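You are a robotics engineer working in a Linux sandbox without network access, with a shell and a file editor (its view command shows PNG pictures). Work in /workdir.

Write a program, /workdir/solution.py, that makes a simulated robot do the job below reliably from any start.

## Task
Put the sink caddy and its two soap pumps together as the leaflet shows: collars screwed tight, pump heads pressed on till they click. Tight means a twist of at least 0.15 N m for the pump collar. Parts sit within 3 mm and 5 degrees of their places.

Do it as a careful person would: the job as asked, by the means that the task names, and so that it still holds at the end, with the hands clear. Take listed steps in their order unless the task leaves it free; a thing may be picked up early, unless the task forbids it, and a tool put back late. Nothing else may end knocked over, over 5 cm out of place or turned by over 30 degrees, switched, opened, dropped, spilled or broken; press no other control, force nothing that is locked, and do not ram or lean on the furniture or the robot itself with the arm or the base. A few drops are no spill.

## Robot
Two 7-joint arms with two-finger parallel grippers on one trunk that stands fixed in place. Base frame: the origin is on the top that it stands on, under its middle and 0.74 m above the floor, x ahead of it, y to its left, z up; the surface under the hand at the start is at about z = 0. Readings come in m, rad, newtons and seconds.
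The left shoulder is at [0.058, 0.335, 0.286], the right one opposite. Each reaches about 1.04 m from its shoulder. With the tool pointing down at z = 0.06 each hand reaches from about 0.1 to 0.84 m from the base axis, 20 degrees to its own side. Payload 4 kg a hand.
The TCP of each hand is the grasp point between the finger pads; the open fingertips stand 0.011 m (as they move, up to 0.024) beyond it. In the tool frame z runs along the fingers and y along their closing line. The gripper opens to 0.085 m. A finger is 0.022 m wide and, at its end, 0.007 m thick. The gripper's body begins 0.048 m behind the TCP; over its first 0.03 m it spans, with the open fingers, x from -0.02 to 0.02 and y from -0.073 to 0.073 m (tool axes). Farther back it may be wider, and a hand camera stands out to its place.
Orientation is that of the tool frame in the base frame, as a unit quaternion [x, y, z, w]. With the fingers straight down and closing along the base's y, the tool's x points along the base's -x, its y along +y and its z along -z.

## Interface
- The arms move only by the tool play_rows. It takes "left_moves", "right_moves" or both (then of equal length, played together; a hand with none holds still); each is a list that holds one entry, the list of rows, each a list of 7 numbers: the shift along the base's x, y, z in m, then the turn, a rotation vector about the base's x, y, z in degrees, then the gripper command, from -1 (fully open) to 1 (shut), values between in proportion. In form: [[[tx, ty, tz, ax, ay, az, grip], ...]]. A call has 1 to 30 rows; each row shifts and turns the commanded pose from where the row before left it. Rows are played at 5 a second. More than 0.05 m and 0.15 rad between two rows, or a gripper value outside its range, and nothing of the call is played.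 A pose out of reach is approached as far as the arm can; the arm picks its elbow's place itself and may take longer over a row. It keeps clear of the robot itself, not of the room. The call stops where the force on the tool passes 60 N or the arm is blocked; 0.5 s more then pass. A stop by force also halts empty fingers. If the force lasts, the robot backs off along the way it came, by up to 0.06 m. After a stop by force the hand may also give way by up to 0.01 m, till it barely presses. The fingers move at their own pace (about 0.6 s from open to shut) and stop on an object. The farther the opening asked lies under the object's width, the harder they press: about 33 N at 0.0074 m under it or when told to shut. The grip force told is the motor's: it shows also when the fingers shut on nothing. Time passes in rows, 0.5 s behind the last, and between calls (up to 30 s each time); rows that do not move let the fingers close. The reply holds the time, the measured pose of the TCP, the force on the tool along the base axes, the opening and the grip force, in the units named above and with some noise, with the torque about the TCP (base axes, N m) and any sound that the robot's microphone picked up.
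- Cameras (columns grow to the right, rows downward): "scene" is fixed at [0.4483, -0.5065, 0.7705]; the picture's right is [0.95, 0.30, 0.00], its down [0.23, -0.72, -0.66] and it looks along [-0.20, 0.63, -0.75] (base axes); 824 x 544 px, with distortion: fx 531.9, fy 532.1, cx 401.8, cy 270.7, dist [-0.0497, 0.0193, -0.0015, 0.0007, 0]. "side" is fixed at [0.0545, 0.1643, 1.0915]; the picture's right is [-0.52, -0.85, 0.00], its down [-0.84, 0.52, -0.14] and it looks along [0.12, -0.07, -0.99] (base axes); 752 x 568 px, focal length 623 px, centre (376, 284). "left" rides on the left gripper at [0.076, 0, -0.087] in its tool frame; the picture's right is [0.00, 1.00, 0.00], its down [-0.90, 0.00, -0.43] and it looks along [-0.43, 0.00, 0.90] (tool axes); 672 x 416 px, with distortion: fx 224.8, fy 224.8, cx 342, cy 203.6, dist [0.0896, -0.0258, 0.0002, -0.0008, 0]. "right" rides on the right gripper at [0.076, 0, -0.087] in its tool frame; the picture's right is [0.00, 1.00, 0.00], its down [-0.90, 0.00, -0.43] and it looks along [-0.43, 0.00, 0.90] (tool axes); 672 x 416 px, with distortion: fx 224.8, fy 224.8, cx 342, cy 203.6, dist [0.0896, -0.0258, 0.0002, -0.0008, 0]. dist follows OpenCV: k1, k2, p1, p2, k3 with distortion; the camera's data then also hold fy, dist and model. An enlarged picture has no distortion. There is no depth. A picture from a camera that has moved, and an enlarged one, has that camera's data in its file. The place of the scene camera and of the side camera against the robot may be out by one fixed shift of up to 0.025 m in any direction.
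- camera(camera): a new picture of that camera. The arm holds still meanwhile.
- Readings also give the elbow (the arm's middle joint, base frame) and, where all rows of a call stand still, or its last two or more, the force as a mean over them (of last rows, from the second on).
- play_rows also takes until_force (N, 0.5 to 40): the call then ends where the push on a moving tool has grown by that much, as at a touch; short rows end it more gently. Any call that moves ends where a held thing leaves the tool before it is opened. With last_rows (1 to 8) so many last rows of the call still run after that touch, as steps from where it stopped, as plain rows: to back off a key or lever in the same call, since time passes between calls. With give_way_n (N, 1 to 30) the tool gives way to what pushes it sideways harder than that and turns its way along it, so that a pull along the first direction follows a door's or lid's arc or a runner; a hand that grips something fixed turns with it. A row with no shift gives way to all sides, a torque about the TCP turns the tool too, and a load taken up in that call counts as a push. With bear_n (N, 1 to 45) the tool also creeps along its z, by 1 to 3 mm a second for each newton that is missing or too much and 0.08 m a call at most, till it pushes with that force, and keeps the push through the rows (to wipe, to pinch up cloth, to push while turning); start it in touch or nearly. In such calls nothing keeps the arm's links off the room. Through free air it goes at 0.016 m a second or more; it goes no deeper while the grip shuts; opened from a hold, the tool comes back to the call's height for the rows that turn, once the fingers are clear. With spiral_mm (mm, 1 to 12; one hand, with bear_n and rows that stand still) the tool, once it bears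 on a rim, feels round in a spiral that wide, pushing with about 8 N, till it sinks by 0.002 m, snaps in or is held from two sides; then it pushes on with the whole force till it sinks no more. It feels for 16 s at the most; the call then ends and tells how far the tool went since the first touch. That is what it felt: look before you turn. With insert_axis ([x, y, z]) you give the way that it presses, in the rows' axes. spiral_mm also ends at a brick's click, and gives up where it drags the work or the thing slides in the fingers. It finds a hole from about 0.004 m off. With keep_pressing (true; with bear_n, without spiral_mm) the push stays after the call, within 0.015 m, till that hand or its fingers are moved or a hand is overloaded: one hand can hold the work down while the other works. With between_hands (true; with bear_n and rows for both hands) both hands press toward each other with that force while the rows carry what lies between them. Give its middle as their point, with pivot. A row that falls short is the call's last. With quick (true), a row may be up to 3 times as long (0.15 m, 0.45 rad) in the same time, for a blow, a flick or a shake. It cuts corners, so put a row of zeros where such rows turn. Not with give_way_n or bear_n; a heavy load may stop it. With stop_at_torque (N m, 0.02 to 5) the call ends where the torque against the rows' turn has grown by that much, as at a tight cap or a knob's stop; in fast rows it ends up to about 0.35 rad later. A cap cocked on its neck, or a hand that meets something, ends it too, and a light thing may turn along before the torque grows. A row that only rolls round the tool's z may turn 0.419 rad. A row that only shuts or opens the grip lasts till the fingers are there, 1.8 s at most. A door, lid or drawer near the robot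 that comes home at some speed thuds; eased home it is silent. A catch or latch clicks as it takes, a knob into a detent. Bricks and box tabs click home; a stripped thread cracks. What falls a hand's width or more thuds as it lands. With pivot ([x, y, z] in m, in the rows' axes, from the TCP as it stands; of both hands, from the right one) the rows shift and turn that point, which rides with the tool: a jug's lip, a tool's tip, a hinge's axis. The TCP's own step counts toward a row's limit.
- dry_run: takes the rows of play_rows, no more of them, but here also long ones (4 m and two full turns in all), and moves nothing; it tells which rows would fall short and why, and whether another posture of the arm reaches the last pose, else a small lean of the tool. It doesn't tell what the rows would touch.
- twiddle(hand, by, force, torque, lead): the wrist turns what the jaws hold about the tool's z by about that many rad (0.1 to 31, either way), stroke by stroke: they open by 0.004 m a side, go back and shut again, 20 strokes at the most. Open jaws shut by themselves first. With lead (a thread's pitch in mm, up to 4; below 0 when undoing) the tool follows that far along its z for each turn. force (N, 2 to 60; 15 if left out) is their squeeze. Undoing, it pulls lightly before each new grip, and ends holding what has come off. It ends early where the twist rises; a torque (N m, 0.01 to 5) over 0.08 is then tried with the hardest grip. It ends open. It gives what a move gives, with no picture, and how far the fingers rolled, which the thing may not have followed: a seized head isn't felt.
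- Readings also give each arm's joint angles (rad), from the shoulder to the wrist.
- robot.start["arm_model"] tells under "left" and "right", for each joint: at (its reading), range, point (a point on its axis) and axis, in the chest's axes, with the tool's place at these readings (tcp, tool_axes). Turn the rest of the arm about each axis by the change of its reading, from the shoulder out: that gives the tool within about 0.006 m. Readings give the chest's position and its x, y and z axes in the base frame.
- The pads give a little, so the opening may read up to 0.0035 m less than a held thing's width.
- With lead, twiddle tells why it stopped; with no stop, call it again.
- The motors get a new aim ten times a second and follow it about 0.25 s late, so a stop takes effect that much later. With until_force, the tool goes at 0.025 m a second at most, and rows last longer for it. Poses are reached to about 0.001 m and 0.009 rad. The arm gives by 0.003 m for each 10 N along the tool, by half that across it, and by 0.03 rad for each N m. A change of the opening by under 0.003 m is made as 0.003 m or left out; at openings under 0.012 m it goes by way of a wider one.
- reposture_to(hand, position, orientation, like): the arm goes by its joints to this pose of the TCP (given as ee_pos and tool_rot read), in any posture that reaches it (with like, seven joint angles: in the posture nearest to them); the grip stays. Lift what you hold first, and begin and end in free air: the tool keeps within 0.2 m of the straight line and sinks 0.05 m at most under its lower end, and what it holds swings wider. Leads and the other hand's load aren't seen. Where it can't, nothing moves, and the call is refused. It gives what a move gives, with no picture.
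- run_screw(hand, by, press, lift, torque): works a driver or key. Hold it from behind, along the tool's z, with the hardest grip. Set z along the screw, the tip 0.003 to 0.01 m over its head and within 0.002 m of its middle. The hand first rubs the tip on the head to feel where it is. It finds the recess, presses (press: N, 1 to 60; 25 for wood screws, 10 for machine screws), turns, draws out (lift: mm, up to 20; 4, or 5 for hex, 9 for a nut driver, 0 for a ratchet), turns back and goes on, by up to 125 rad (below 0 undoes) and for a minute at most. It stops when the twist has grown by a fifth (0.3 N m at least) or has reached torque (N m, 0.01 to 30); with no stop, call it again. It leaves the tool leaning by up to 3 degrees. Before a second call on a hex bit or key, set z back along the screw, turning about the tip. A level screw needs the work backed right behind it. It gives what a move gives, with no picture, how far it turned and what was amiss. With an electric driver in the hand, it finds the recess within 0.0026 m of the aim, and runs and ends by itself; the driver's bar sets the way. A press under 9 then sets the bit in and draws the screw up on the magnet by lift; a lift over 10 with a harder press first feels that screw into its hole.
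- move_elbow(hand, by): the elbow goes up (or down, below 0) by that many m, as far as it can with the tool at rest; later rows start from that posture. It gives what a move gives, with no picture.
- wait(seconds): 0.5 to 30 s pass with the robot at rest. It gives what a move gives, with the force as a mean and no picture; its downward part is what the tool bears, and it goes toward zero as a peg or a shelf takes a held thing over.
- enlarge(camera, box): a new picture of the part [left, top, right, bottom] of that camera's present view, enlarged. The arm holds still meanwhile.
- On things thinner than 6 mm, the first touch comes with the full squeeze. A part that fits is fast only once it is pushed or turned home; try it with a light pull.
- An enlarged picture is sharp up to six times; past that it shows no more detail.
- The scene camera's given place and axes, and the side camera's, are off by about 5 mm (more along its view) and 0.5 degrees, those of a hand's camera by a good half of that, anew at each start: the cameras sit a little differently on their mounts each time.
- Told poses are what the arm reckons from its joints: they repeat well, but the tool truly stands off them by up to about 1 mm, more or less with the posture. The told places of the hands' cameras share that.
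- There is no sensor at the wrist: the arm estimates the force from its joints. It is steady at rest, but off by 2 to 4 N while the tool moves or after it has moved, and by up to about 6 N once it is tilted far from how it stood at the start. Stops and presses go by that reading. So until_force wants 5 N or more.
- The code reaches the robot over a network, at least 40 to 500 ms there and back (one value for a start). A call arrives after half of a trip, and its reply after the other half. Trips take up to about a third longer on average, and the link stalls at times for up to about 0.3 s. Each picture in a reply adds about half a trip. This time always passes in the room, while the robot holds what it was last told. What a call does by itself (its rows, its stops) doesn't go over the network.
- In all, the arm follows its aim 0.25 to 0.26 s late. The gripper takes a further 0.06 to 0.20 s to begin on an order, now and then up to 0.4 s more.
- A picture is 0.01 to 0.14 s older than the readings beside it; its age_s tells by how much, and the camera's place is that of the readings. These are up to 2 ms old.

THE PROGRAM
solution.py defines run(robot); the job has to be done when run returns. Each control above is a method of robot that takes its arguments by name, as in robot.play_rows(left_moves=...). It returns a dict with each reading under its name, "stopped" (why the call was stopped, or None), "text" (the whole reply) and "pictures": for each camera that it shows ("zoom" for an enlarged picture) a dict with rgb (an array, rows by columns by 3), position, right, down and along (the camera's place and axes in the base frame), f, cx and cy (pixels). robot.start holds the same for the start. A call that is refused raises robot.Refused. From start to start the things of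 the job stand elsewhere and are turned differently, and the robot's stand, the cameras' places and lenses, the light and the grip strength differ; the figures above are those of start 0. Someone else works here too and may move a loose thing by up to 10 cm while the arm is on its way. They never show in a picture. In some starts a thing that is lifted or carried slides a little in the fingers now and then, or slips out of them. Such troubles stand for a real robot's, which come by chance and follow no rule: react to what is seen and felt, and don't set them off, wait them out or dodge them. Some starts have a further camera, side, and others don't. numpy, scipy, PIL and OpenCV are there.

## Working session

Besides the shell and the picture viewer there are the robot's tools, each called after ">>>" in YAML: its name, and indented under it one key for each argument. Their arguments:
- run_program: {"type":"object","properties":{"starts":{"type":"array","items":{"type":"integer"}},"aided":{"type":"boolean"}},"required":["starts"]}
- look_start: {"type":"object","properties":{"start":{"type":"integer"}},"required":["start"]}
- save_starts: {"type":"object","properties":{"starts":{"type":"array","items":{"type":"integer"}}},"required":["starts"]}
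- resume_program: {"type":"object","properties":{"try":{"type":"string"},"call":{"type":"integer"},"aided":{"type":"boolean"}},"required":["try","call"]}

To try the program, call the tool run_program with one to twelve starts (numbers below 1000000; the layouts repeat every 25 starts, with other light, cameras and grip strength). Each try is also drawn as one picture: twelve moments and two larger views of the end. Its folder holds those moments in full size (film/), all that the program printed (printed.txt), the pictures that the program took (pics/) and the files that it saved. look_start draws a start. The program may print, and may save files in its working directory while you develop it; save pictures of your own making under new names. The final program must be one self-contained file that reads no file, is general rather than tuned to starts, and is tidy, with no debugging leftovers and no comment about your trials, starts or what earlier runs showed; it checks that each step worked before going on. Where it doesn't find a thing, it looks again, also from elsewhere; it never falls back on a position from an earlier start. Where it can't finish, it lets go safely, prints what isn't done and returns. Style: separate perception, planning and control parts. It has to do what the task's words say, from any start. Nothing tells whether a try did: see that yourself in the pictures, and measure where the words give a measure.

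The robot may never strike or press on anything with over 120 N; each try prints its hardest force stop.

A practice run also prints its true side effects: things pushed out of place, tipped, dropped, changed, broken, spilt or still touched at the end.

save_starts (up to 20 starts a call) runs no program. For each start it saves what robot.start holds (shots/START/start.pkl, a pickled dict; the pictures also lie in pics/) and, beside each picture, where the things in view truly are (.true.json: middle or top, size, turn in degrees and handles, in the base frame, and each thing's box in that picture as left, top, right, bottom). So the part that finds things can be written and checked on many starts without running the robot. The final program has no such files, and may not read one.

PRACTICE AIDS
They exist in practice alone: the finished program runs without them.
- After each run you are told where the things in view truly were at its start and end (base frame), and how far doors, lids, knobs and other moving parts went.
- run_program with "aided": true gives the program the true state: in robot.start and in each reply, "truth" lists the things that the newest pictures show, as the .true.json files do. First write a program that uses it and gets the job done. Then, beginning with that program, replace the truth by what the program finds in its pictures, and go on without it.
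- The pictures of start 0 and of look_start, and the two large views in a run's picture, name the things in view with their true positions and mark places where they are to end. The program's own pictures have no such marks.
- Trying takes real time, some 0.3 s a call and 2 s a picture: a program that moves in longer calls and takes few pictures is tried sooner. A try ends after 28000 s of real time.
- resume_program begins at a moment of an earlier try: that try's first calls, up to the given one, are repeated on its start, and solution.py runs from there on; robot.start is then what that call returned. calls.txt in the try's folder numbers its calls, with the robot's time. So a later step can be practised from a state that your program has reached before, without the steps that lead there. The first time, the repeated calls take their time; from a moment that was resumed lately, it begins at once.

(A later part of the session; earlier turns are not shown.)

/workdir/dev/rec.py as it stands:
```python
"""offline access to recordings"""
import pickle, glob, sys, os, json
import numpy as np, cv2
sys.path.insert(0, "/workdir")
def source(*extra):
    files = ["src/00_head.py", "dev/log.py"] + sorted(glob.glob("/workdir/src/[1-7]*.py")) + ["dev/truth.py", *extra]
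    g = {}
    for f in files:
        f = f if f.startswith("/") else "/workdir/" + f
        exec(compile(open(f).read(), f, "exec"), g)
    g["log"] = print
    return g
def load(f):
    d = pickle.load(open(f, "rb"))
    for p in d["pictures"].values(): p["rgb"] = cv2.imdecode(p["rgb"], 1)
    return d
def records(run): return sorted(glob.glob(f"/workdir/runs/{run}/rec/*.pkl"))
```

```bash
cd /workdir; cat src/62_leaflet.py src/65_views.py src/75_job.py
```

```text
# ======================================================================================
# Planning: the leaflet and where to build it
# ======================================================================================

SCREWING_OPENING = 0.05


def kit():
    """All that belongs to the job, the larger things first; where any of it is, is not known yet."""
    stand = Part(STAND)
    riders = [Part(shape, carrier=stand) for shape, _ in STAND_SEATS]
    for rider, (_, seat) in zip(riders, STAND_SEATS):
        rider.pose = seat
    loose = (AMBER_BOTTLE, GREEN_BOTTLE, BRUSH, CUP, HEAD, HEAD, COLLAR, COLLAR, SPRING, SPRING)
    return [Part(CADDY), stand, *riders, *map(Part, loose)]


class Step:
    """A part that goes `depth` down into or over the top of its `guide`, an earlier step's part, `along` the
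    guide's length. Once let go, or screwed down, it `sinks` some more."""

    def __init__(self, shape, guide=None, depth=0.0, along=0.0, sinks=0.0):
        self.shape, self.guide, self.depth, self.along, self.sinks = shape, guide, depth, along, sinks
        self.part, self.done = None, False

    @property
    def below(self):
        """The steps that this one stands on, from the caddy up."""
        return [*self.guide.below, self.guide] if self.guide else []

    @property
    def name(self):
        bottle = [step.shape.name for step in self.below if step.along]
        return " for the ".join([self.shape.name, *bottle])

    @property
    def seat(self):
        """The pose at which the part is let go. The spouts point to the caddy's front."""
        guide, yaw = self.guide.part, self.below[0].part.pose.yaw
        if self.shape is HEAD:
            yaw += wrap(self.below[1].part.pose.yaw - yaw, math.pi / 2) / 2 - math.pi / 2
        return upright(guide.pose.apply([self.along, 0, guide.shape.height]) - UP * self.depth, yaw)

    @property
    def berth(self):
        return Berth(self.shape, self.seat, self.depth + 0.008)

    @property
    def carrier(self):
        return self.below[1].part if self.shape is COLLAR else self.guide.part

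    @property
    def home(self):
        """The pose at which the part ends."""
        return self.seat.raised(-self.sinks)

    def holds(self, part):
        """Whether a part sits in the seat, though it may still have to be screwed or pressed down."""
        offset = part.middle - self.home.apply(self.shape.middle)
        return math.hypot(*offset[:2]) < 0.006 and offset[2] < (0.016 if self.shape in (COLLAR, HEAD) else 0.004)

    @property
    def is_home(self):
        askew = self.shape is HEAD and abs(wrap(self.part.pose.yaw - self.home.yaw)) > math.radians(2.5)
        return self.part.middle[2] - self.home.apply(self.shape.middle)[2] < 0.004 and not askew


def leaflet(caddy):
    """The steps in the leaflet's order: amber on the left, green on the right, seen from the front."""
    base = Step(CADDY)
    base.part = caddy
    bottles = [Step(AMBER_BOTTLE, base, 0.028, along=-POCKET), Step(GREEN_BOTTLE, base, 0.028, along=POCKET)]
    barrels = [Step(BARREL, bottle, 0.094) for bottle in bottles]
    springs = [Step(SPRING, barrel, 0.011, sinks=0.032) for barrel in barrels]
    plungers = [Step(PLUNGER, barrel, 0.017) for barrel in barrels]
    collars = [Step(COLLAR, plunger, 0.053, sinks=0.01) for plunger in plungers]
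    heads = [Step(HEAD, plunger, 0.014) for plunger in plungers]
    cup = Step(CUP, base, 0.014, sinks=0.014)
    return [*bottles, *barrels, *springs, *plungers, *collars, *heads, cup, Step(BRUSH, cup, 0.046)]


class Site:
    """Judges places for the caddy by how well the arms could do every step there."""

    GOOD = 3.0

    def __init__(self, planner):
        self.planner, self.arms, self.world = planner, planner.arms, planner.world
        self.caddy, = self.world.of_shape(CADDY)

    def rehearsal(self, pose, bystanders):
        """Each step for a caddy at this pose, with a planner for a world in which the steps before it are done."""
        caddy = Part(CADDY, pose)
        planner = Planner(World(self.world.shoulders, self.world.room, [caddy, *bystanders]), self.arms)
        planner.aside = self.planner.aside
        for step in leaflet(caddy):
            yield step, planner
            step.part = Part(step.shape, step.home)
            planner.world.parts.append(step.part)

    def cost(self, pose):
        """The cost of the most awkward step, with a share of that of all steps."""
        costs = [0.0]
        for step, planner in self.rehearsal(pose, self.world.of_shape(STAND)):
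            if step.along:
                collar = Part(COLLAR, pose @ Pose((step.along, 0, 0.109)))
                costs.append(min(planner.stroke(arm, collar, SCREWING_OPENING)[0].cost for arm in self.arms))
            if max(costs) == np.inf:
                break
            costs.append(np.inf)
            for pitch in PITCHES[:5]:
                holds = [grasp(step.shape, step.shape.holds[0], pitch, side).inverse()
                         for side in (0, math.pi)[:1 + (step.shape is HEAD)]]
                if costs[-1] > 0.8 + 1.2 * abs(pitch):
                    puts = [dock for arm in self.arms for hold in holds for dock in planner.puts(arm, hold, step.berth)]
                    costs[-1] = min([costs[-1], *(dock.cost for dock in puts)])
        return max(costs) + 0.2 * np.mean(costs)

    def clearances(self):
        """Moves (part, pick, berth) for loose parts that no hand could take any more once it is their turn."""
        bystanders = [part for part in self.world.parts if part is not self.caddy]
        for step, planner in self.rehearsal(self.caddy.pose, bystanders):
            for part in self.world.of_shape(step.shape):
                if not part.carrier and self.caddy.distance(part.middle) < 0.3 and not planner.picks(part):
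                    pick, stop = planner.detour(part, step.berth, self.planner.picks(part))
                    if pick:
                        yield part, pick, stop

    def as_it_stands(self):
        """The cost of building where the caddy is, and its pose with the better of its long sides as the front."""
        return min(((self.cost(pose), pose) for pose in (self.caddy.pose, self.caddy.pose.spun(math.pi))), key=lambda x: x[0])

    def open_places(self):
        """Free poses for the caddy, the more promising first: roomy, well within reach and not far away."""
        room = self.world.room
        below = self.world.distance(room.ground + UP * 0.015, (self.caddy,)) * grown(room.hull, -3)
        above = np.minimum(room.distance(room.ground + UP * 0.21), self.world.robot_distance(room.ground + UP * 0.25))
        reach = np.min([np.abs(np.linalg.norm((room.ground - s)[..., :2], axis=-1) - 0.42) for s in self.world.shoulders], 0)
        ease = ramp(above, 0.06, 0.16) * ramp(reach, 0.22, 0.12)
        spots = room.ground[::2, ::2][below[::2, ::2] > 0.05]
        places = []
        for yaw in np.arange(12) * math.pi / 12:
            clearance = room.at(below, spots[:, None] + upright(0 * UP, yaw).apply(CADDY.corners)).min(1)
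            merit = (room.at(ease, spots + POCKET * heading(yaw)) * room.at(ease, spots - POCKET * heading(yaw))
                     + 12 * np.minimum(clearance, 0.045) - 0.4 * np.linalg.norm(spots - self.caddy.pose.p, axis=1))
            places.append(np.c_[spots, np.full(len(spots), yaw), merit][clearance > 0.015])
        places = np.concatenate(places)
        while len(places):
            best = places[places[:, 4].argmax()]
            yield upright(best[:3], best[3])
            places = places[np.linalg.norm(places[:, :3] - best[:3], axis=1) + 0.1 * np.abs(wrap(places[:, 3] - best[3], math.pi)) > 0.05]

    def elsewhere(self, limit):
        """A pick and a free berth for the caddy that costs less than the limit, or (None, None)."""
        picks = self.planner.picks(self.caddy)
        best = (None, None)
        for pose in itertools.islice(self.open_places(), 20 * bool(picks)):
            berth = Berth(CADDY, pose)
            pick, _ = self.planner.best_pick(self.caddy, berth, picks)
            cost = min(self.cost(pose.spun(a)) for a in (0, math.pi)) if pick else np.inf
            if cost < limit:
                best, limit = (pick, berth), cost
            if limit < self.GOOD:
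                break
        return best


# ======================================================================================
# Planning: where to look
# ======================================================================================

class Survey:
    """Chooses where to look next, so that the table within reach gets seen from several sides."""

    HEIGHT = 0.34

    def __init__(self, world, planner, eyes):
        self.world, self.planner = world, planner
        ground = world.room.ground[::3, ::3].reshape(-1, 3)
        reach = np.min([np.linalg.norm((ground - s)[:, :2], axis=1) for s in world.shoulders], 0)
        self.spots = ground[(reach < 0.8) & (world.robot_distance(ground + UP * 0.02) > 0.01)]
        self.looks, self.used = np.zeros(len(self.spots)), set()
        self.options = []
        for arm in planner.arms:
            lens, camera = eyes.lenses[arm], eyes.mounts[arm]
            for bearing in np.radians(np.arange(-140, 141, 20)):
                for reach, side in itertools.product((0.19, 0.38, 0.47, 0.56), (-1.8, -0.9, 0, 0.9, 1.8)):
                    p = arm.kinematics.shoulder * [1, 1, 0] + heading(bearing) * reach + UP * self.HEIGHT
                    pose = Pose(p, tool_axes(bearing + side))
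                    self.options.append((arm, pose, self.shown(lens, eyes.where(arm, self.spots, pose), pose @ camera)))

    def shown(self, lens, pixels, camera):
        """Which spots a picture shows above the fingers, steeply enough and past the robot's own body."""
        toward = camera.p - self.spots
        shown = lens.inside(pixels, 12) & (pixels[:, 1] < lens.size[1] * 0.56) & (unit(toward)[:, 2] > 0.66)
        rays = self.spots[shown, None] + toward[shown, None] * np.linspace(0.08, 0.8, 8)[:, None]
        shown[shown] = self.world.robot_distance(rays).min(1) > 0.01
        return shown

    def begin_anew(self):
        self.looks[:] = 0
        self.used.clear()

    def note(self, picture):
        pixels = picture.project(self.spots)
        self.looks += self.shown(picture, pixels, picture.camera) & ~picture.lookup(picture.hidden, pixels)

    def distance_from(self, parts):
        return spatial.distance.cdist(self.spots[:, :2], [part.middle[:2] for part in parts]).min(1)

    def best_views(self, interest, wanted, least=5.0):
        """Views, best first, that add at least so much, for an interest in each spot and a number of looks wanted."""
        room = self.world.room
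        near_table = room.at(grown(room.table, 3), self.spots)
        unknown = room.at(room.votes.sum(0) == 0, self.spots) & (self.spots @ room.wall[0] < room.wall[1])
        worth = interest * (near_table * (self.looks < wanted) * 0.4 ** self.looks + 0.1 * unknown * ~near_table)
        off_table = room.off_table(np.array([pose.p for _, pose, _ in self.options]))
        rated = []
        for index, (arm, pose, shown) in enumerate(self.options):
            gain = worth[shown].sum()
            if index not in self.used and gain > least and off_table[index] < (0.02 if pose.p @ room.wall[0] > 0.1 else 0.15):
                effort = 0.3 * np.linalg.norm(pose.p - arm.pose.p) + 0.02 * np.abs(pose.R - arm.pose.R).sum()
                rated.append((gain * (1 - effort), index))
        for _, index in sorted(rated, reverse=True):
            arm, pose, _ = self.options[index]
            if self.planner.strain(arm, [pose], WIDEST_OPENING, arm.load, other_arm=True)[0] < 0.5:
                self.used.add(index)
                yield arm, pose


# ======================================================================================
# The job
# ======================================================================================

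class Job:
    """Works through the leaflet, checks each step, and sets right what goes wrong on the way."""

    ATTEMPTS = 14

    def __init__(self, robot):
        self.robot = robot
        self.arms = [Arm(robot, side) for side in ("left", "right")]
        self.world = World([arm.kinematics.shoulder for arm in self.arms], Room(), kit())
        self.planner = Planner(self.world, self.arms)
        self.eyes = Eyes(robot, self.arms, self.world)
        self.inspector = Inspector(self.eyes, self.world)
        self.hands = Handling(self.world, self.planner, self.eyes, self.inspector)
        self.survey = Survey(self.world, self.planner, self.eyes)
        self.caddy, = self.world.of_shape(CADDY)
        self.steps, self.site = leaflet(self.caddy), None

    @property
    def holder(self):
        return next((arm for arm in self.arms if arm.held), None)

    @property
    def lost(self):
        """The parts whose place is unknown and does not follow from that of a carrier."""
        held = [arm.held for arm in self.arms]
        return [part for part in self.world.parts if not part.known and not part.carrier and part not in held]

    # ---- looking ----

    def look(self, arm, fallen):
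        """Looks for the lost parts from where a hand is."""
        if not arm.held and (arm.squeeze == -1 or np.isfinite(self.planner.strain(arm, [arm.pose], WIDEST_OPENING)[0])):
            arm.set_opening(WIDEST_OPENING)
            if arm not in self.eyes.calibrated:
                self.eyes.calibrate(arm)
        scan = self.eyes.scan(arm)
        self.survey.note(scan.picture)
        for part in self.lost:
            for seat, carrier in self.seats_near(part):
                if not part.known:
                    self.inspector.look_into(arm, scan, part, seat, carrier)
        self.inspector.look_for(arm, scan, self.lost, fallen)

    def seats_near(self, part):
        """The empty seats, each with its carrier, that are near to where a lost part last was."""
        stand, = self.world.of_shape(STAND)
        seats = [(stand.pose @ seat, stand) for shape, seat in STAND_SEATS if shape is part.shape]
        seats += [(step.seat if step.shape is COLLAR else step.home, step.carrier) for step in self.steps
                  if step.shape is part.shape is not SPRING and all(lower.part for lower in step.below)]
        taken = [other.pose.p for other in self.world.of_shape(part.shape) if other.known]
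        return [(seat, carrier) for seat, carrier in seats
                if carrier.known and math.dist(seat.p[:2], part.pose.p[:2]) < 0.06 and self.world.room.field is not None
                and all(math.dist(seat.p[:2], p[:2]) > 0.01 for p in taken)]

    def look_from_elsewhere(self, interest, wanted, fallen, least=5.0):
        """Takes the best new view that an arm can get to; tells whether there was one."""
        for arm, pose in itertools.islice(self.survey.best_views(interest, wanted, least), 6):
            with contextlib.suppress(OutOfReach):
                self.hands.travel(arm, pose)
                self.look(arm, fallen)
                return True
        return False

    def explore(self):
        """Finds the parts and maps what else stands around them."""
        for arm in self.arms:
            self.look(arm, fallen=False)
        for wanted in (2, 4):
            self.inspector.begin_anew()
            while self.lost and self.look_from_elsewhere(1.0, wanted, fallen=wanted > 2, least=10 / wanted):
                pass
        if self.lost:
            raise Trouble("not found: " + ", ".join(part.shape.name for part in self.lost))
        while self.look_from_elsewhere(ramp(self.survey.distance_from(self.world.parts), 0.28, 0.14), 2, False, least=12):
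            pass
        self.world.room.carve(self.world.placed)

    def search(self):
        """Looks for lost parts, first around where they last were and then all over the table."""
        self.survey.begin_anew()
        self.inspector.begin_anew()
        self.look(self.planner.working or self.arms[0], fallen=True)
        for reach, wanted, views in ((0.12, 3, 4), (0.35, 2, 5), (2.0, 2, 8)):
            self.inspector.begin_anew()
            for _ in range(views):
                interest = self.lost and np.exp(-(self.survey.distance_from(self.lost) / reach) ** 2)
                if not self.lost or not self.look_from_elsewhere(interest, wanted, fallen=True, least=1.0):
                    break
        self.world.room.carve(self.world.placed)
        for spring, step in itertools.product(self.lost, self.steps):
            if spring.shape is step.shape is SPRING and not step.part and math.dist(step.seat.p[:2], spring.pose.p[:2]) < 0.02:
                spring.carrier = step.carrier
                self.world.move(spring, step.home)
        if self.lost:
            raise Trouble("not found again: " + ", ".join(part.shape.name for part in self.lost))

    # ---- the steps ----

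    def place_caddy(self):
        """Chooses the caddy's front, moves it if the arms cannot work well where it stands, and makes room."""
        self.put_aside()
        for arm in self.arms:
            self.planner.parking(arm)
        site = Site(self.planner)
        cost, pose = site.as_it_stands()
        for _ in range(3 * (cost > site.GOOD + 2)):
            pick, berth = site.elsewhere(cost - 1)
            if pick:
                self.hands.take(self.caddy, pick)
                self.hands.set_down(pick.arm, [berth])
                cost, pose = site.as_it_stands()
            if pick or np.isfinite(cost) or not self.clear_around(self.caddy):
                break
        self.world.move(self.caddy, pose)
        for move in site.clearances():
            self.shift(*move)
        self.site = pose

    def shift(self, part, pick, stop):
        """Takes a part and puts it down elsewhere on the table."""
        self.hands.take(part, pick)
        self.hands.set_down(pick.arm, itertools.chain([stop], self.planner.resting_places(part.shape, stop.pose.p)))

    def clear_around(self, part):
        """Moves a neighbour out of the hands' way to a part; tells whether there was one to move."""
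        move = self.planner.clearing(part)
        if move:
            self.shift(*move)
        return bool(move)

    def spares(self, step):
        """The parts that may serve for a step; one that is stuck in the step's seat has to be the one."""
        fitted = [other.part for other in self.steps]
        parts = [part for part in self.world.of_shape(step.shape) if part not in fitted]
        return [part for part in parts if part.carrier is step.carrier] or parts

    def fetch(self, step):
        """Takes a part for the step into a hand that can fit it, by way of the table if need be."""
        parts = self.spares(step)
        for _ in range(5):
            part, (pick, _) = min(((part, self.planner.best_pick(part, step.berth)) for part in parts), key=lambda x: x[1][1])
            if pick:
                return self.hands.take(part, pick)
            detours = ((part, *self.planner.detour(part, step.berth, self.planner.picks(part))) for part in parts)
            move = next((move for move in detours if move[1]), None)
            if move:
                self.shift(*move)
            elif not any(map(self.clear_around, parts)):
                break
        self.inspector.give_up(parts[0])
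        raise Trouble(f"no hand can get at the {step.name}")

    def put_aside(self):
        arm = self.holder
        if arm:
            self.hands.set_down(arm, self.planner.resting_places(arm.held.shape, arm.pose.p))

    def perform(self, step):
        """Fits a step's part, unless it has dropped into its seat, and finishes it."""
        if self.holder and self.holder.held.shape is not step.shape:
            self.put_aside()
        step.part = step.part or next((part for part in self.spares(step) if part.carrier and step.holds(part)), None)
        if not step.part:
            if not self.holder:
                self.fetch(step)
            try:
                self.hands.fit(self.holder, step)
            except Blocked:
                self.hands.withdraw()
                self.put_aside()
                raise
            self.hands.confirm(step)
        if step.shape is COLLAR:
            self.hands.screw(step)
            self.hands.confirm(step)
        if step.shape is HEAD and not step.is_home:
            self.hands.straighten(step)
            self.hands.confirm(step)
        if not step.is_home:
            raise Trouble(f"the {step.name} is not right home")
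        step.done = True

    def next_step(self):
        """Does the first step that is not done, which may be one whose part has left its seat again."""
        for step in self.steps:
            if step.part and not step.part.carrier:
                step.part, step.done = None, False
        if len(self.world.family(self.caddy)) == 1 and not (self.site and math.dist(self.site.p, self.caddy.pose.p) < 0.01
                                                            and self.site.R[:, 0] @ self.caddy.pose.R[:, 0] > 0.99):
            self.place_caddy()
        self.perform(next(step for step in self.steps if not step.done))

    def persist(self, action):
        """Repeats an action until it has worked, looking first for whatever has gone astray."""
        for _ in range(self.ATTEMPTS):
            try:
                self.hands.withdraw()
                if self.lost:
                    self.search()
                return action()
            except (Trouble, self.robot.Refused) as trouble:
                print(f"Setback: {trouble}.")
                if isinstance(trouble, Slipped):
                    self.arms[0].rest(2)
        raise Trouble("too many setbacks")

    def carry_out(self):
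        self.explore()
        for _ in range(2 * len(self.steps)):
            if not all(step.done for step in self.steps):
                self.persist(self.next_step)

    def stand_clear(self):
        """Puts down whatever is still held and takes both hands away."""
        for action in (self.hands.withdraw, self.put_aside, self.hands.withdraw,
                       *(functools.partial(self.hands.park, arm) for arm in self.arms)):
            with contextlib.suppress(Trouble, self.robot.Refused):
                action()


def run(robot):
    job = Job(robot)
    try:
        job.carry_out()
    except Exception as trouble:
        print(f"Cannot go on: {trouble}.")
    job.stand_clear()
    undone = [step.name for step in job.steps if not step.done]
    print("Not done: " + ", ".join(undone) if undone else "All steps are done.")
```

```bash
cd /workdir; cat dev/tr.py dev/t_bear.py dev/trace.py; cat mk.sh lg.sh
```

```text
"""access to the traces of online runs"""
from rec import *
from mont import mont
G = source(); globals().update({k: v for k, v in G.items() if not k.startswith("__")})
np.set_printoptions(precision=2, suppress=True, linewidth=200)
SHAPES = {s.name: s for s in NAMES.values()}; SHAPES.update({"stand": STAND, "full stand": FULL_STAND})
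def rundir(run): return glob.glob(f"/workdir/runs/{run}*")[0]
def pic(run, n):
    d = pickle.load(open(f"{rundir(run)}/rec/p{n:03d}.pkl", "rb")); p = Picture.__new__(Picture)
    p.rgb = cv2.imdecode(d["rgb"], 1); p.size = np.array(p.rgb.shape[1::-1]); p.hidden = cv2.imdecode(d["hidden"], 0) > 0
    p.camera = Pose(*d["camera"]); p.focal, p.centre, p.distortion, p.truth, p.call, p.n = d["focal"], d["centre"], d["distortion"], d["truth"], d["call"], n
    return p
def mrec(run, n):
    d = pickle.load(open(f"{rundir(run)}/rec/m{n:03d}.pkl", "rb"))
    b = Belief(Pose(*d["belief"][0]), Pose(*d["belief"][1]), [0] * 3, [0] * 3); b.spread = d["belief"][2]
    d.update(belief=b, shape=SHAPES[d["shape"]], pics=[pic(run, k) for k in d["pictures"]], pose=Pose(*d["pose"]), others=[Part(SHAPES[n], Pose(*p)) for n, p in d["others"]])
    return d
def nearest_truth(p, shape, at):
    ts = [t for t in p.truth if NAMES.get(t["name"]) is shape]
    return min(ts, key=lambda t: np.linalg.norm(t["centre"] - at)) if ts else None
def bgr(p): return (255 * (p.rgb[..., ::-1] / 255.) ** 0.8).astype(np.uint8)
def drawn(p, shape, pose, others=(), outline=Outline, im=None, col=None):
    im = bgr(p) if im is None else im; lines = outline(shape, pose, p, others)
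    for q, c in zip(lines.in_picture(pose, p)[0], lines.crisp):
        cv2.circle(im, tuple(np.rint(q * 16).astype(int)), 18, col or ((0, 255, 0) if c else (255, 0, 255)), -1, cv2.LINE_AA, 4)
    return im
def show(run, ms, out="/workdir/tmp/m1.png", cols=3, scale=0.75):
    ims, labels = [], []
    for n in ms:
        d = mrec(run, n); p = d["pics"][-1]
        ims.append(drawn(p, d["shape"], d["pose"], d["others"], PadOutline if d["by"] == "calibrate" else Outline)); labels.append("m%d %s %.2f" % (n, d["shape"].name, d["support"]))
    mont(ims, cols, out, scale, labels)
if __name__ == "__main__":
    if sys.argv[2] == "p": mont([bgr(pic(sys.argv[1], int(k))) for k in sys.argv[3:]], 3 if len(sys.argv) > 7 else 2, "/workdir/tmp/m1.png", 0.75 if len(sys.argv) > 7 else 1, sys.argv[3:])
    else: show(sys.argv[1], list(map(int, sys.argv[2:])), cols=3 if len(sys.argv) > 6 else 2, scale=0.75 if len(sys.argv) > 6 else 1)
def unpack(d):
    p = Picture.__new__(Picture); p.rgb = cv2.imdecode(d["rgb"], 1); p.size = np.array(p.rgb.shape[1::-1]); p.hidden = cv2.imdecode(d["hidden"], 0) > 0
    p.camera = Pose(*d["camera"]); p.focal, p.centre, p.distortion, p.name = d["focal"], d["centre"], d["distortion"], d["cam"]; return p
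TABLES = {0: (0, .73, -.55), 1: (0, .685, -1.01), 2: (0, .735, -1.05), 3: (-44, .545, -.45), 4: (0, .733, -.45), 5: (-44, .538, -.34), 6: (0, .683, -1.1), 7: (0, .69, -.89), 8: (0, .735, -.84), 9: (0, .68, -.79), 10: (0, .738, -1.16), 11: (0, .683, -.39)}
from tr import *
import time
def roughness(picture, shape, pose):
    density = picture.pixels_per_metre(pose.p)
    inside = grown(picture.covered_by([pose.apply(hull) for hull in shape.hulls]), -1 - int(0.0012 * density)) & ~picture.hidden
    light = np.log(picture.smooth.mean(-1) + 10)
    return np.abs(cv2.GaussianBlur(light, (0, 0), 0.0003 * density) - cv2.GaussianBlur(light, (0, 0), 0.0015 * density))[inside].mean() if inside.any() else 0
rows = []
for d_ in sorted(glob.glob("/workdir/runs/0*/rec"))[::-1]:
    run = d_.split("/")[-2]
    for f in sorted(glob.glob(d_ + "/m*.pkl")):
        raw = pickle.load(open(f, "rb"))
        if raw["by"] != "bear_out" or raw["shape"] not in sys.argv[1:]: continue
        n = int(f[-7:-4]); d = mrec(run, n); p = d["pics"][-1]; sh = d["shape"]; t0 = time.time()
        m = best_match(sh, Belief.resting(sh, d["belief"].pose, max(0.005, sh.extent / 14)), [p], d["others"], max(0.0012, sh.extent / 40))
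        t = nearest_truth(p, sh, m.pose.apply(sh.middle)); e = np.linalg.norm(t["centre"] - m.pose.apply(sh.middle)) if t else 9
        if m.support > 0.4 or e < 0.02: print(run, n, sh.name, "TRUE " if e < 0.005 else "near " if e < 0.02 else "false", "old %.2f new %.2f view %.2f rough %.3f lean %.0f dist %.2f  %.2fs" % (d["support"], m.support, m.views[0][1].share_in_view if m.views else 0, roughness(p, sh, m.pose), math.degrees(m.pose.lean), np.linalg.norm(p.camera.p - m.pose.p), time.time() - t0))

import json, os, pickle, re, traceback
def png(a): return cv2.imencode(".png", a, [cv2.IMWRITE_PNG_COMPRESSION, 1])[1]
def pp(P): return (P.p, P.R)
class Tracer:
    def __init__(s, robot):
        s._r = robot; s.start = robot.start; s.Refused = robot.Refused; s.truth = robot.start.get("truth", []); s.t = robot.start["t"]; s.calls = 0; s.n = 0; s.last = robot.start
        os.makedirs("rec", exist_ok=True)
    def __getattr__(s, name):
        f = getattr(s._r, name)
        def g(**k):
            t0 = s.t; before = s.last
            try: r = f(**k)
            except s.Refused as e: log("   REFUSED", name, str(e)[:200]); raise
            s.calls += 1; s.t = r.get("t", s.t)
            if "truth" in r and r.get("pictures"): s.truth = r["truth"]
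            if "left_ee_pos" in r:
                s.last = r
                for d in ("left", "right"):
                    w0, w1 = before[d + "_gripper_width"], r[d + "_gripper_width"]
                    if w1 < 0.004 < w0: log("   SHUT", d, name, w0, w1, np.array(before[d + "_ee_pos"]), np.array(r[d + "_ee_pos"]), r[d + "_ft_force"], r["text"].split("\n")[0][:150])
            heard = [l for l in r["text"].split("\n") if "heard" in l]
            if heard: log("   HEARD", heard)
            if name == "reposture_to":
                key = k["hand"] + "_joint angles"; dq = np.abs(np.subtract(r[key], before[key])).max(); extra = s.t - t0 - 1.25 - 2.8 * dq
                if np.abs(np.subtract(r[key], k["like"])).max() > 0.3: log("   reposture dq %.2f extra %.1f off-like %.2f" % (dq, extra, np.abs(np.subtract(r[key], k["like"])).max()))
            if name == "twiddle": log("   twiddle by %.2f rolled %s stopped %s" % (k["by"], r.get("fingers rolled"), r["stopped"]), np.array(r[k["hand"] + "_ee_pos"]))
            elif r.get("stopped"):
                side = "left" if "left_moves" in k else "right"
                log("   stopped:", r["stopped"][:90], {a: b for a, b in k.items() if "moves" not in a}, np.array(r.get(side + "_ee_pos")), "F", r.get(side + "_ft_force"))
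            return r
        return g
T = None
_log = log
def log(*a): _log("%4d %5.0f" % (T.calls, T.t) if T else "", *a)
def print(*a): log("PRINT", *a); _print(*a)
def true_of(shape, p):
    ts = [t for t in T.truth if NAMES.get(t["name"]) is shape]
    return min(ts, key=lambda t: np.linalg.norm(t["centre"] - p)) if ts else None
def versus(shape, pose):
    t = true_of(shape, pose.apply(shape.middle))
    if not t: return ""
    if t.get("tilt", 0) > 20: return "true tilt %s centre err %s" % (t["tilt"], 1000 * (pose.apply(shape.middle) - t["centre"]))
    P = truth_pose(t); e = 1000 * (pose.apply(shape.middle) - P.apply(shape.middle))
    return "err %.1f %.1f %.1f yaw %.1f tilt %.1f/%s" % (*e, math.degrees(wrap(pose.yaw - P.yaw, 2 * math.pi / shape.repeats)) if shape.repeats else 0, math.degrees(pose.lean), t.get("tilt"))
def wrapped(cls, name):
    def deco(f):
        old = getattr(cls, name); setattr(cls, name, lambda *a, **k: f(old, *a, **k))
    return deco
def keep(picture):
    if not hasattr(picture, "n"):
        picture.n = T.n; T.n += 1
        pickle.dump(dict(rgb=cv2.imencode(".jpg", picture.rgb, [cv2.IMWRITE_JPEG_QUALITY, 98, cv2.IMWRITE_JPEG_SAMPLING_FACTOR, cv2.IMWRITE_JPEG_SAMPLING_FACTOR_444])[1], hidden=png(picture.hidden.astype(np.uint8)), camera=pp(picture.camera), focal=picture.focal, centre=picture.centre,
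                         distortion=picture.distortion, truth=T.truth, call=T.calls), open("rec/p%03d.pkl" % picture.n, "wb"))
    return picture.n
_best_match, MN = best_match, [0]
def best_match(shape, belief, pictures, others=(), *a, **k):
    m = _best_match(shape, belief, pictures, others, *a, **k); MN[0] += 1
    name = lambda sh: "full stand" if isinstance(sh, Group) else sh.name
    pickle.dump(dict(shape=name(shape), belief=(pp(belief.pose), pp(belief.frame), belief.spread), pictures=[keep(p) for p in pictures], others=[(name(o.shape), pp(o.pose)) for o in others], args=a,
                     pose=pp(m.pose), support=m.support, by=traceback.extract_stack()[-2].name), open("rec/m%03d.pkl" % MN[0], "wb"))
    log("   m%03d %s %s sup %s change %s %s" % (MN[0], traceback.extract_stack()[-2].name, shape.name, ["%.2f" % m.supports.get(p, 0) for p in pictures], " ".join("%.1f" % x for x in np.r_[m.change[:3] * 1000, np.degrees(m.change[3:])]), versus(shape, m.pose) if "outline" not in k else ""))
    return m
@wrapped(Eyes, "scan")
def _(old, self, arm):
    s = old(self, arm); log("scan p%03d" % keep(s.picture), arm.side, arm.pose.p); return s
@wrapped(Handling, "enter")
def _(old, self, dock):
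    log("dock", "put" if dock.arm.held else "get", dock.shape.name, dock.arm.side, dock.pose.p, "tilt %.0f cost %.1f" % (math.degrees(math.acos(min(1, -dock.tool.R[2, 2]))) * np.sign(dock.tool.R[2, 0]), dock.cost)); return old(self, dock)
@wrapped(Arm, "follow")
def _(old, self, corners, goal):
    old(self, corners, goal); off = np.abs(self.joints - corners[-1]).max()
    if off > 0.4 or len(corners) > 2: log("   route", self.side, len(corners), "off %.2f" % off)
@wrapped(Handling, "grip")
def _(old, self, part):
    try: old(self, part)
    finally: log("   grip", part.shape.name, "%.4f" % self.dock.arm.opening)
@wrapped(Handling, "lower")
def _(old, self, *a, **k):
    h = old(self, *a, **k); log("   lower", a, k, "left %.1f" % (1000 * h)); return h
@wrapped(Job, "perform")
def _(old, self, step):
    log("STEP", step.name); return old(self, step)
@wrapped(Handling, "confirm")
def _(old, self, step):
    part = step.part
    try: old(self, step)
    finally: log("   confirm", step.name, 1000 * (part.middle - step.home.apply(part.shape.middle)), "yaw %.1f" % math.degrees(wrap(part.pose.yaw - step.home.yaw)))
@wrapped(Room, "carve")
def _(old, r, parts):
    old(r, parts); pickle.dump(dict(room={a: b for a, b in r.__dict__.items() if a not in ("views",)}, parts=[(p.shape.name, pp(p.pose)) for p in parts]), open("rec/room%d.pkl" % T.calls, "wb")); im = np.dstack([r.table * 60, r.bare * 90, np.clip(r.heights * 700 + 60 * (r.heights > 0), 0, 255)]).astype(np.uint8)
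    for p in parts:
        for c in np.rint((p.corners - r.ORIGIN) / r.CELL).astype(int): im[c[0], c[1]] = 255
    cv2.imwrite("room.png", cv2.resize(im[::-1, ::-1], None, fx=2, fy=2, interpolation=cv2.INTER_NEAREST)); log("carved", len(r.views), r.wall)
@wrapped(Site, "cost")
def _(old, self, pose):
    c = old(self, pose); log("   site", pose.p, "%.0f" % math.degrees(pose.yaw), "%.1f" % c); return c
@wrapped(Job, "carry_out")
def _(old, self):
    try: old(self)
    except Trouble: raise
    except Exception: log(traceback.format_exc()); _print("CRASH, see log"); raise
@wrapped(Arm, "play")
def _(old, self, rows, **k):
    r = old(self, rows, **k)
    if r == Arm.FELL_SHORT: log("   short", self.side, self.pose.p, self.joints, k)
    return r
_run = run
def run(robot):
    global T
    T = Tracer(robot)
    try: _run(T)
    except Exception: log(traceback.format_exc()); _print('CRASH, see log')
    log("END")
    if "truth" in robot.start:
        for cam in ("scene", "left", "right"): T.camera(camera=cam); pickle.dump(T.truth, open("rec/end_%s.pkl" % cam, "wb"))
#!/bin/bash
cat src/00_head.py dev/log.py src/[1-7]*.py dev/truth.py "$@" > solution.py
#!/bin/bash
# lg.sh RUN [from call] [to call] : compact log
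f=$(ls -d runs/$1*)/log.txt
awk -v a=${2:-0} -v b=${3:-99999} '($3+0>=a && $3+0<=b) && $3 ~ /^[0-9]+$/' $f | cut -c12- | sed -e 's/  */ /g' -e 's/stopped: stopped in row [0-9]* ([a-z]* hand): /STOP /' -e 's/the force on the tool changed by as much as was asked[^{]*/touch /' | cut -c1-${W:-150}
```

```bash
cd /workdir; cat dev/sim.py; cat dev/ed.py; ls runs | tail -30
```

```text
"""offline run of the job's logic with a kinematic robot and perfect sight"""
from rec import *
import time, traceback
G = source(); globals().update({k: v for k, v in G.items() if not k.startswith("__")})
np.set_printoptions(precision=3, suppress=True, linewidth=200)
VERBOSE = os.environ.get("V")
class Fake:
    class Refused(Exception): pass
    def __init__(s, k):
        s.start = pickle.load(open(f"/workdir/shots/{k}/start.pkl", "rb")); s.t = 0; s.n = dict(rows=0, repost=0)
        s.kin = {d: Kinematics(s.start, d) for d in ("left", "right")}
        s.q = {d: np.array(s.start[d + "_joint angles"]) for d in s.kin}; s.w = {d: 0.085 for d in s.kin}; s.turned = 0
    def pose(s, d): p, R, _, _ = s.kin[d].forward(s.q[d][None]); return Pose(p[0], R[0])
    def reply(s, stopped=None, **more):
        r = dict(stopped=stopped, text="", **more)
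        for d in s.kin:
            P = s.pose(d); r.update({d + "_ee_pos": P.p, d + "_tool_rot": Rotation.from_matrix(P.R).as_quat(), d + "_joint angles": s.q[d].copy(), d + "_gripper_width": s.w[d]})
        return r
    def goto(s, d, P):
        q = s.q[d][None].copy()
        for _ in range(3): s.kin[d]._approach(q, P.p[None], P.R[None], list(range(7)))
        s.q[d] = np.clip(q[0], *s.kin[d].limits.T)
    def play_rows(s, until_force=None, **k):
        d = "left" if "left_moves" in k else "right"; rows = k[d + "_moves"][0]; P = s.pose(d); dock = s.job.hands.dock; s.t += 0.7
        arm = s.job.arms[d == "right"]
        for row in rows:
            assert np.linalg.norm(row[:3]) <= 0.05 and np.linalg.norm(np.radians(row[3:6])) <= 0.419
            P = Pose(P.p + row[:3], Rotation.from_rotvec(row[3:6], degrees=True).as_matrix() @ P.R); s.t += 0.2
            if until_force and arm.held and P.p[2] < dock.tool.p[2] - 0.0005:
                s.goto(d, dock.tool); r = s.reply("touch"); r["text"] = "heard: snap"; return r
            s.goto(d, P); w = (1 - row[6]) / 2 * 0.085
            s.w[d] = dock.shape.width if row[6] == 1 and dock else (s.w[d] if row[6] == 1 else w)
        return s.reply()
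    def reposture_to(s, hand, position, orientation, like):
        s.t += 1.25 + 2.8 * np.abs(s.q[hand] - like).max(); s.n["repost"] += 1
        s.q[hand] = np.array(like); s.goto(hand, Pose(position, Rotation.from_quat(orientation).as_matrix())); return s.reply()
    def twiddle(s, hand, by, **k):
        s.t += 4.5 + 2 * by; s.turned += by; done = s.turned > 18.8
        P = s.pose(hand)
        for a in np.linspace(0, by, 12): s.goto(hand, P.spun(a))
        if done: s.turned = 0
        return s.reply("torque" if done else None, **{"fingers rolled": by})
    def wait(s, seconds): return s.reply()
def simulate(k, change=None):
    robot = Fake(k); job = robot.job = Job(robot); data = pickle.load(open(f"/workdir/tmp/room{k}.pkl", "rb"))
    job.world.room.__dict__.update(data["room"])
    for part, (p, R) in zip(job.world.parts, data["poses"]): part.pose, part.known = Pose(p, R), True
    job.explore = lambda: None
    site_cost = Site.cost
    def cost(self, pose):
        c = site_cost(self, pose)
        if VERBOSE: print("site", pose.p, "%.0f" % math.degrees(pose.yaw), c)
        return c
    Site.cost = cost
    job.eyes.close = lambda *a, **k: None
    job.inspector.measure = lambda *a, **k: True
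    job.inspector.measure_held = lambda *a, **k: None
    job.inspector.seated = lambda *a, **k: 0.0
    if change: change(job)
    notes = []
    enter = job.hands.enter
    def logged(dock):
        tilt = math.degrees(math.acos(min(1, -dock.tool.R[2, 2]))) * np.sign(dock.tool.R[2, 0])
        notes.append("%s%s:%s%.0f(%.1f)" % ("+" if dock.arm.held else "", dock.shape.name[:4], dock.arm.side[0], tilt, dock.cost))
        if VERBOSE: print(notes[-1], dock.tool.p, "t %.0f cpu %.0f" % (robot.t, time.process_time()), flush=True)
        enter(dock)
    job.hands.enter = logged
    route = job.planner.route
    def why(arm, goal):
        r = route(arm, goal)
        if r is None and VERBOSE:
            P = job.planner; q = np.array([arm.joints, arm.kinematics.solve(goal)[0]]); g, h = P.gaps(arm, q, arm.opening, arm.load, other_arm=True); g0, _ = P.gaps(arm, q, arm.opening, arm.load)
            print("  NO ROUTE", arm.side, arm.pose.p, "->", goal.p, "gaps", g.min(1), g.argmin(1), "without other", g0.min(1), g0.argmin(1), "other", P.other(arm).pose.p, "q", q[0], q[1])
        return r
    job.planner.route = why
    c0 = time.process_time()
    try: job.carry_out()
    except Trouble as e: print("FAILED", e)
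    job.stand_clear(); Site.cost = site_cost
    print(k, "done", sum(s.done for s in job.steps), "t %.0f cpu %.0f" % (robot.t, time.process_time() - c0), robot.n, "parked", len(job.hands.parked)); print("   ", " ".join(notes), flush=True)
    return job
if __name__ == "__main__":
    for k in map(int, sys.argv[1:]): simulate(k)
import glob
def sub(f, a, b, n=1):
    f = f if f.startswith("/") else glob.glob("/workdir/src/%s*.py" % f)[0] if f.isdigit() else "/workdir/" + f
    s = open(f).read(); assert s.count(a) >= 1, (f, a); assert n == 0 or s.count(a) == n, (f, s.count(a), a); open(f, "w").write(s.replace(a, b))
015_start0
015_start26
016_start25
017_start27
017_start28
017_start29
017_start30
017_start31
017_start32
017_start33
017_start34
017_start35
017_start36
020_start25
022_start25
022_start26
022_start32
023_start32
024_start0
024_start26
024_start27
024_start28
024_start29
024_start30
024_start31
024_start32
024_start33
024_start34
024_start35
024_start36
```

```bash
cd /workdir; W=140 ./lg.sh 024_start0 | grep -n -i -E "cup|brush|PRINT|SHUT" | cut -c1-140 | head -90
```

```text
1: 2 0 m001 calibrate brush sup ['0.94', '0.88'] change 0.3 2.7 -4.9 -0.1 -0.1 0.1 
9: 10 0 m008 bear_out brush sup ['0.58'] change 3.4 1.6 -0.5 -0.1 -0.0 -0.0 err -0.1 -0.8 -0.5 yaw 0.0 tilt 0.1/0
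10: 11 0 m009 bear_out cup sup ['0.20'] change -1.3 -1.8 -0.1 0.0 -0.0 -0.0 err 82.2 661.8 -0.1 yaw 0.0 tilt 0.0/0
11: 12 0 m010 bear_out cup sup ['0.14'] change -2.3 1.3 -0.0 -0.0 0.0 -0.0 err 85.2 -71.0 -0.0 yaw 0.0 tilt 0.0/0
12: 13 0 m011 bear_out cup sup ['0.15'] change 2.6 3.5 0.1 -0.0 -0.0 -0.0 err 170.1 691.2 0.1 yaw 0.0 tilt 0.0/0
24: 26 0 m023 calibrate brush sup ['0.94', '0.89'] change -0.8 -0.5 2.4 -0.0 0.1 -0.1 
30: 32 0 m028 bear_out cup sup ['0.16'] change -2.6 3.8 -0.1 0.0 -0.0 0.0 err 327.1 -307.3 -0.1 yaw 0.0 tilt 0.0/0
31: 33 0 m029 bear_out cup sup ['0.11'] change 3.2 -6.2 0.0 -0.0 -0.0 0.0 err 276.9 -397.4 0.0 yaw 0.0 tilt 0.0/0
32: 34 0 m030 bear_out cup sup ['0.21'] change 7.9 -11.4 0.0 0.0 -0.0 0.0 err 333.5 -258.5 0.0 yaw 0.0 tilt 0.0/0
43: 48 34 m040 bear_out cup sup ['0.78'] change -0.5 -2.0 -1.0 -0.0 0.1 0.0 err 0.6 -0.9 -1.0 yaw 0.0 tilt 0.1/0
273: 597 996 STEP cup
274: 598 1007 dock get cup right [ 0.2076 0.3811 -0.001 ] tilt -15 cost 1.1
276: 604 1024 m146 measure cup sup ['0.79'] change -0.4 2.2 0.4 0.1 -0.0 -0.0 err -0.6 1.0 -0.5 yaw 0.0 tilt 0.1/0
277: 607 1027 m147 measure cup sup ['0.76', '0.82'] change 0.0 -0.1 0.2 0.1 0.0 -0.0 err -0.7 0.9 -0.3 yaw 0.0 tilt 0.2/0
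278: 612 1034 grip cup 0.0518
279: 614 1037 SHUT right play_rows 0.0518 0.0 [0.2086 0.3802 0.0669] [0.2092 0.3804 0.1552] [2.7, -0.6, -0.4] t: 1036.7
281: 614 1037 PRINT Setback: the cup slipped out of the right hand.
283: 620 1043 m148 bear_out cup sup ['0.76'] change 0.9 -0.7 -0.6 0.0 0.0 -0.0 err -0.2 0.6 -0.6 yaw 0.0 tilt 180.0/0
285: 620 1043 STEP cup
286: 621 1064 dock get cup right [0.2098 0.3786 0.047 ] tilt 45 cost 1.3
288: 625 1078 m149 measure cup sup ['0.93'] change -0.4 0.5 -0.6 -0.0 0.0 -0.0 err 0.1 0.1 -1.2 yaw 0.0 tilt 180.0/0
289: 628 1080 m150 measure cup sup ['0.93', '0.92'] change 0.0 0.0 -0.3 -0.0 -0.0 -0.0 err 0.1 0.0 -1.5 yaw 0.0 tilt 180.0/0
290: 633 1090 grip cup 0.0512
291: 635 1092 dock put cup right [ 0.5119 -0.1006 0.026 ] tilt -45 cost 1.6
293: 639 1103 m151 measure_held cup sup ['0.81'] change 0.9 0.0 -0.2 -0.0 -0.1 -0.3 true tilt 90 centre err [-0.5922 1.4685 0.3755]
294: 639 1103 m152 measure_held cup sup ['0.81'] change 1.3 0.0 -0.3 -0.0 0.4 -0.3 true tilt 90 centre err [-0.4051 1.117 0.2652]
296: 645 1128 dock get cup right [ 0.5119 -0.1006 0.026 ] tilt 30 cost 1.2
298: 649 1135 m153 measure cup sup ['0.61'] change -1.4 -3.1 -1.7 0.0 -0.3 0.4 true tilt 90 centre err [ 0.4017 -0.6646 -1.681 ]
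299: 652 1138 m154 measure cup sup ['0.66', '0.61'] change 0.1 -0.2 -0.5 -0.0 -0.1 -0.1 true tilt 90 centre err [ 0.5529 -0.449 -2.2059]
300: 656 1146 grip cup 0.0515
301: 658 1148 dock put cup right [ 0.44 -0.05 0. ] tilt -60 cost 1.9
303: 662 1156 m155 measure_held cup sup ['0.71'] change 0.1 -0.0 0.0 0.0 -0.2 -0.0 true tilt 180 centre err [-0.96 1.4152 -0.2278]
304: 662 1156 m156 measure_held cup sup ['0.71'] change 0.1 -0.0 -0.3 0.0 -0.6 -0.0 true tilt 180 centre err [-0.9261 1.2771 -0.1097]
306: 668 1168 dock get cup right [ 0.44 -0.05 0. ] tilt 0 cost 0.2
307: 671 1173 m157 measure cup sup ['0.57'] change 0.7 -1.0 -0.6 0.1 -0.0 -0.0 true tilt 180 centre err [-0.281 0.9832 -0.8209]
308: 674 1175 m158 measure cup sup ['0.57', '0.55'] change -0.1 -0.1 -0.5 0.0 0.0 -0.0 true tilt 180 centre err [-0.3592 1.0921 -1.3669]
309: 674 1175 m159 measure cup sup ['0.57'] change 0.2 0.0 -0.8 0.0 0.0 -0.0 true tilt 180 centre err [-0.3266 0.7376 -1.6158]
310: 678 1182 grip cup 0.0515
311: 680 1185 dock put cup right [0.3005 0.0754 0.0217] tilt 0 cost 2.0
315: 690 1196 m162 measure_held cup sup ['0.65'] change 0.0 -0.0 -0.1 0.1 0.2 -0.0 true tilt 180 centre err [-0.7943 -0.947 -1.5636]
316: 690 1196 m163 measure_held cup sup ['0.64'] change 1.1 -0.0 -2.7 0.0 -0.3 -0.0 true tilt 180 centre err [-0.1839 -0.2484 1.0418]
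318: 699 1208 m164 measure cup sup ['0.58'] change 0.9 0.5 -1.3 0.0 -0.0 -0.0 
319: 700 1209 confirm cup [ 0.883 0.4608 -1.3179] yaw -0.0
320: 700 1209 STEP brush
321: 701 1212 dock get brush right [ 0.3739 0.2752 -0.0005] tilt -0 cost 0.6
323: 705 1216 m165 measure brush sup ['0.73'] change 0.6 -0.3 0.0 0.0 -0.0 -0.0 
324: 708 1219 m166 measure brush sup ['0.71', '0.71'] change 0.0 0.0 0.4 0.1 0.0 -0.0 
325: 711 1225 grip brush 0.0323
326: 713 1227 dock put brush right [0.3017 0.0758 0.0084] tilt -0 cost 1.1
327: 718 1233 m167 measure cup sup ['0.54'] change -0.2 0.3 0.2 -0.0 0.1 0.0 
328: 721 1236 m168 measure cup sup ['0.53', '0.67'] change -0.1 -0.1 -0.0 -0.0 -0.0 0.0 
329: 722 1236 m169 measure_held brush sup ['0.62'] change -0.2 -0.1 0.1 0.2 -0.2 0.0 
330: 722 1236 m170 measure_held brush sup ['0.64'] change -0.2 -0.1 0.2 0.2 -0.3 0.0 
333: 730 1245 m171 measure cup sup ['0.53'] change 0.0 -0.2 0.3 0.0 0.0 0.0 true tilt 180 centre err [-0.202 -0.109 -0.927]
334: 733 1248 m172 measure cup sup ['0.54', '0.61'] change -0.0 -0.1 -0.1 -0.0 -0.0 0.0 true tilt 180 centre err [-0.2745 -0.0833 -1.0624]
335: 734 1248 m173 measure_held brush sup ['0.62'] change -0.2 0.0 0.1 0.1 -0.2 -0.0 err 0.2 -0.4 -0.5 yaw 0.0 tilt 0.2/0
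336: 734 1248 m174 measure_held brush sup ['0.67'] change -0.2 0.0 0.2 0.1 -0.6 0.0 err 0.2 -0.5 -0.5 yaw 0.0 tilt 0.5/0
339: 743 1259 m175 measure cup sup ['0.55'] change 0.0 -0.1 0.1 0.0 0.0 0.0 true tilt 180 centre err [-0.3384 -0.14 -0.9795]
340: 746 1261 m176 measure cup sup ['0.55', '0.67'] change -0.0 -0.0 -0.0 0.0 -0.0 0.0 true tilt 180 centre err [-0.3406 -0.1352 -1.0076]
341: 747 1261 m177 measure_held brush sup ['0.63'] change -0.1 0.0 0.1 -0.0 -0.1 -0.0 err 0.1 -0.1 -0.5 yaw 0.0 tilt 0.3/0
342: 747 1261 m178 measure_held brush sup ['0.67'] change -0.0 0.0 0.2 -0.0 -0.5 -0.0 err 0.0 -0.2 -0.5 yaw 0.0 tilt 0.1/0
345: 756 1272 m179 measure cup sup ['0.55'] change -0.1 0.0 0.2 0.0 0.0 0.0 true tilt 180 centre err [-0.3634 -0.027 -0.8372]
346: 759 1275 m180 measure cup sup ['0.55', '0.64'] change -0.0 0.0 -0.0 0.0 -0.0 0.0 true tilt 180 centre err [-0.3603 -0.0262 -0.874 ]
347: 760 1275 m181 measure_held brush sup ['0.64'] change -0.1 0.0 0.1 0.0 -0.2 -0.0 err -0.4 -0.1 -0.9 yaw 0.0 tilt 0.1/0
348: 760 1275 m182 measure_held brush sup ['0.69'] change 0.0 0.0 0.1 0.0 -0.7 -0.0 err -0.5 -0.2 -0.8 yaw 0.0 tilt 0.6/0
351: 769 1286 m183 measure cup sup ['0.55'] change 0.1 0.2 -0.0 0.0 0.0 0.0 true tilt 180 centre err [-0.1655 -0.0984 -0.9039]
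352: 772 1288 m184 measure cup sup ['0.55', '0.55'] change 0.0 -0.1 -0.4 -0.0 -0.0 -0.0 true tilt 180 centre err [-0.2316 -0.1113 -1.2764]
353: 773 1288 m185 measure_held brush sup ['0.62'] change -0.1 -0.0 0.0 0.0 -0.3 0.0 err -0.4 -0.4 -0.5 yaw 0.0 tilt 0.2/1
354: 773 1288 m186 measure_held brush sup ['0.68'] change 0.1 -0.0 -0.0 0.0 -0.9 0.0 err -0.5 -0.5 -0.4 yaw 0.0 tilt 0.8/1
357: 782 1300 m187 measure cup sup ['0.54'] change -0.1 -0.0 0.1 -0.0 0.0 0.0 true tilt 180 centre err [-0.2752 -0.0313 -1.1384]
358: 785 1302 m188 measure cup sup ['0.53', '0.59'] change 0.0 0.0 -0.1 0.0 0.0 0.0 true tilt 180 centre err [-0.235 -0.0369 -1.1901]
359: 786 1302 m189 measure_held brush sup ['0.62'] change -0.2 -0.0 -0.0 0.0 -0.3 0.0 err -0.4 -0.2 -0.6 yaw 0.0 tilt 0.3/1
360: 786 1302 m190 measure_held brush sup ['0.66'] change -0.1 -0.0 -0.1 0.0 -0.7 0.0 err -0.4 -0.2 -0.6 yaw 0.0 tilt 0.7/1
363: 792 1311 dock put brush right [0.26 0.22 0. ] tilt 2 cost 0.1
364: 795 1314 m191 measure_held brush sup ['0.60'] change -0.1 0.0 0.0 -0.0 -0.4 -0.0 err -0.0 -0.2 -0.4 yaw 0.0 tilt 0.4/1
365: 795 1314 m192 measure_held brush sup ['0.64'] change 0.0 0.0 -0.1 -0.1 -0.9 -0.0 err -0.1 -0.3 -0.2 yaw 0.0 tilt 0.9/1
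367: 800 1323 PRINT Setback: the brush does not go in.
368: 800 1323 STEP brush
369: 801 1325 dock get brush right [0.26 0.22 0. ] tilt 0 cost 0.0
370: 804 1327 m193 measure brush sup ['0.71'] change 0.2 0.4 -0.5 0.0 0.0 0.0 err 0.2 0.4 -0.5 yaw 0.0 tilt 0.0/0
371: 807 1330 m194 measure brush sup ['0.71', '0.71'] change -0.0 -0.0 -0.0 -0.0 0.0 0.0 err 0.2 0.3 -0.5 yaw 0.0 tilt 0.1/0
372: 812 1338 grip brush 0.0323
373: 814 1340 dock put brush right [0.3018 0.0759 0.0086] tilt 0 cost 2.7
374: 819 1350 m195 measure cup sup ['0.61'] change -0.2 -0.2 -1.0 0.1 -0.1 -0.0 true tilt 180 centre err [-0.4449 0.1836 -2.1764]
375: 822 1353 m196 measure cup sup ['0.61', '0.61'] change 0.1 0.0 -0.2 0.0 0.0 0.0 true tilt 180 centre err [-0.4492 0.1074 -2.3342]
376: 823 1353 m197 measure_held brush sup ['0.06'] change -0.0 -0.0 -0.0 -0.0 -0.0 -0.0 err 0.1 0.8 9.6 yaw 0.0 tilt 0.1/2
377: 823 1353 m198 measure_held brush sup ['0.26'] change 0.1 0.0 8.7 -0.0 1.1 0.0 err -0.4 1.2 0.9 yaw 0.0 tilt 1.2/2
380: 832 1365 m199 measure cup sup ['0.60'] change -0.3 0.2 -0.4 0.0 0.0 -0.0 true tilt 180 centre err [-0.0664 0.1138 -2.7699]
381: 835 1368 m200 measure cup sup ['0.48', '0.71'] change 0.4 0.1 0.6 -0.1 -0.1 0.0 true tilt 180 centre err [-0.3915 -0.1251 -2.1544]
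382: 836 1368 m201 measure_held brush sup ['0.22'] change -0.1 0.1 -0.1 -0.0 -0.1 0.0 err -0.4 0.4 -17.5 yaw 0.0 tilt 0.1/0
```

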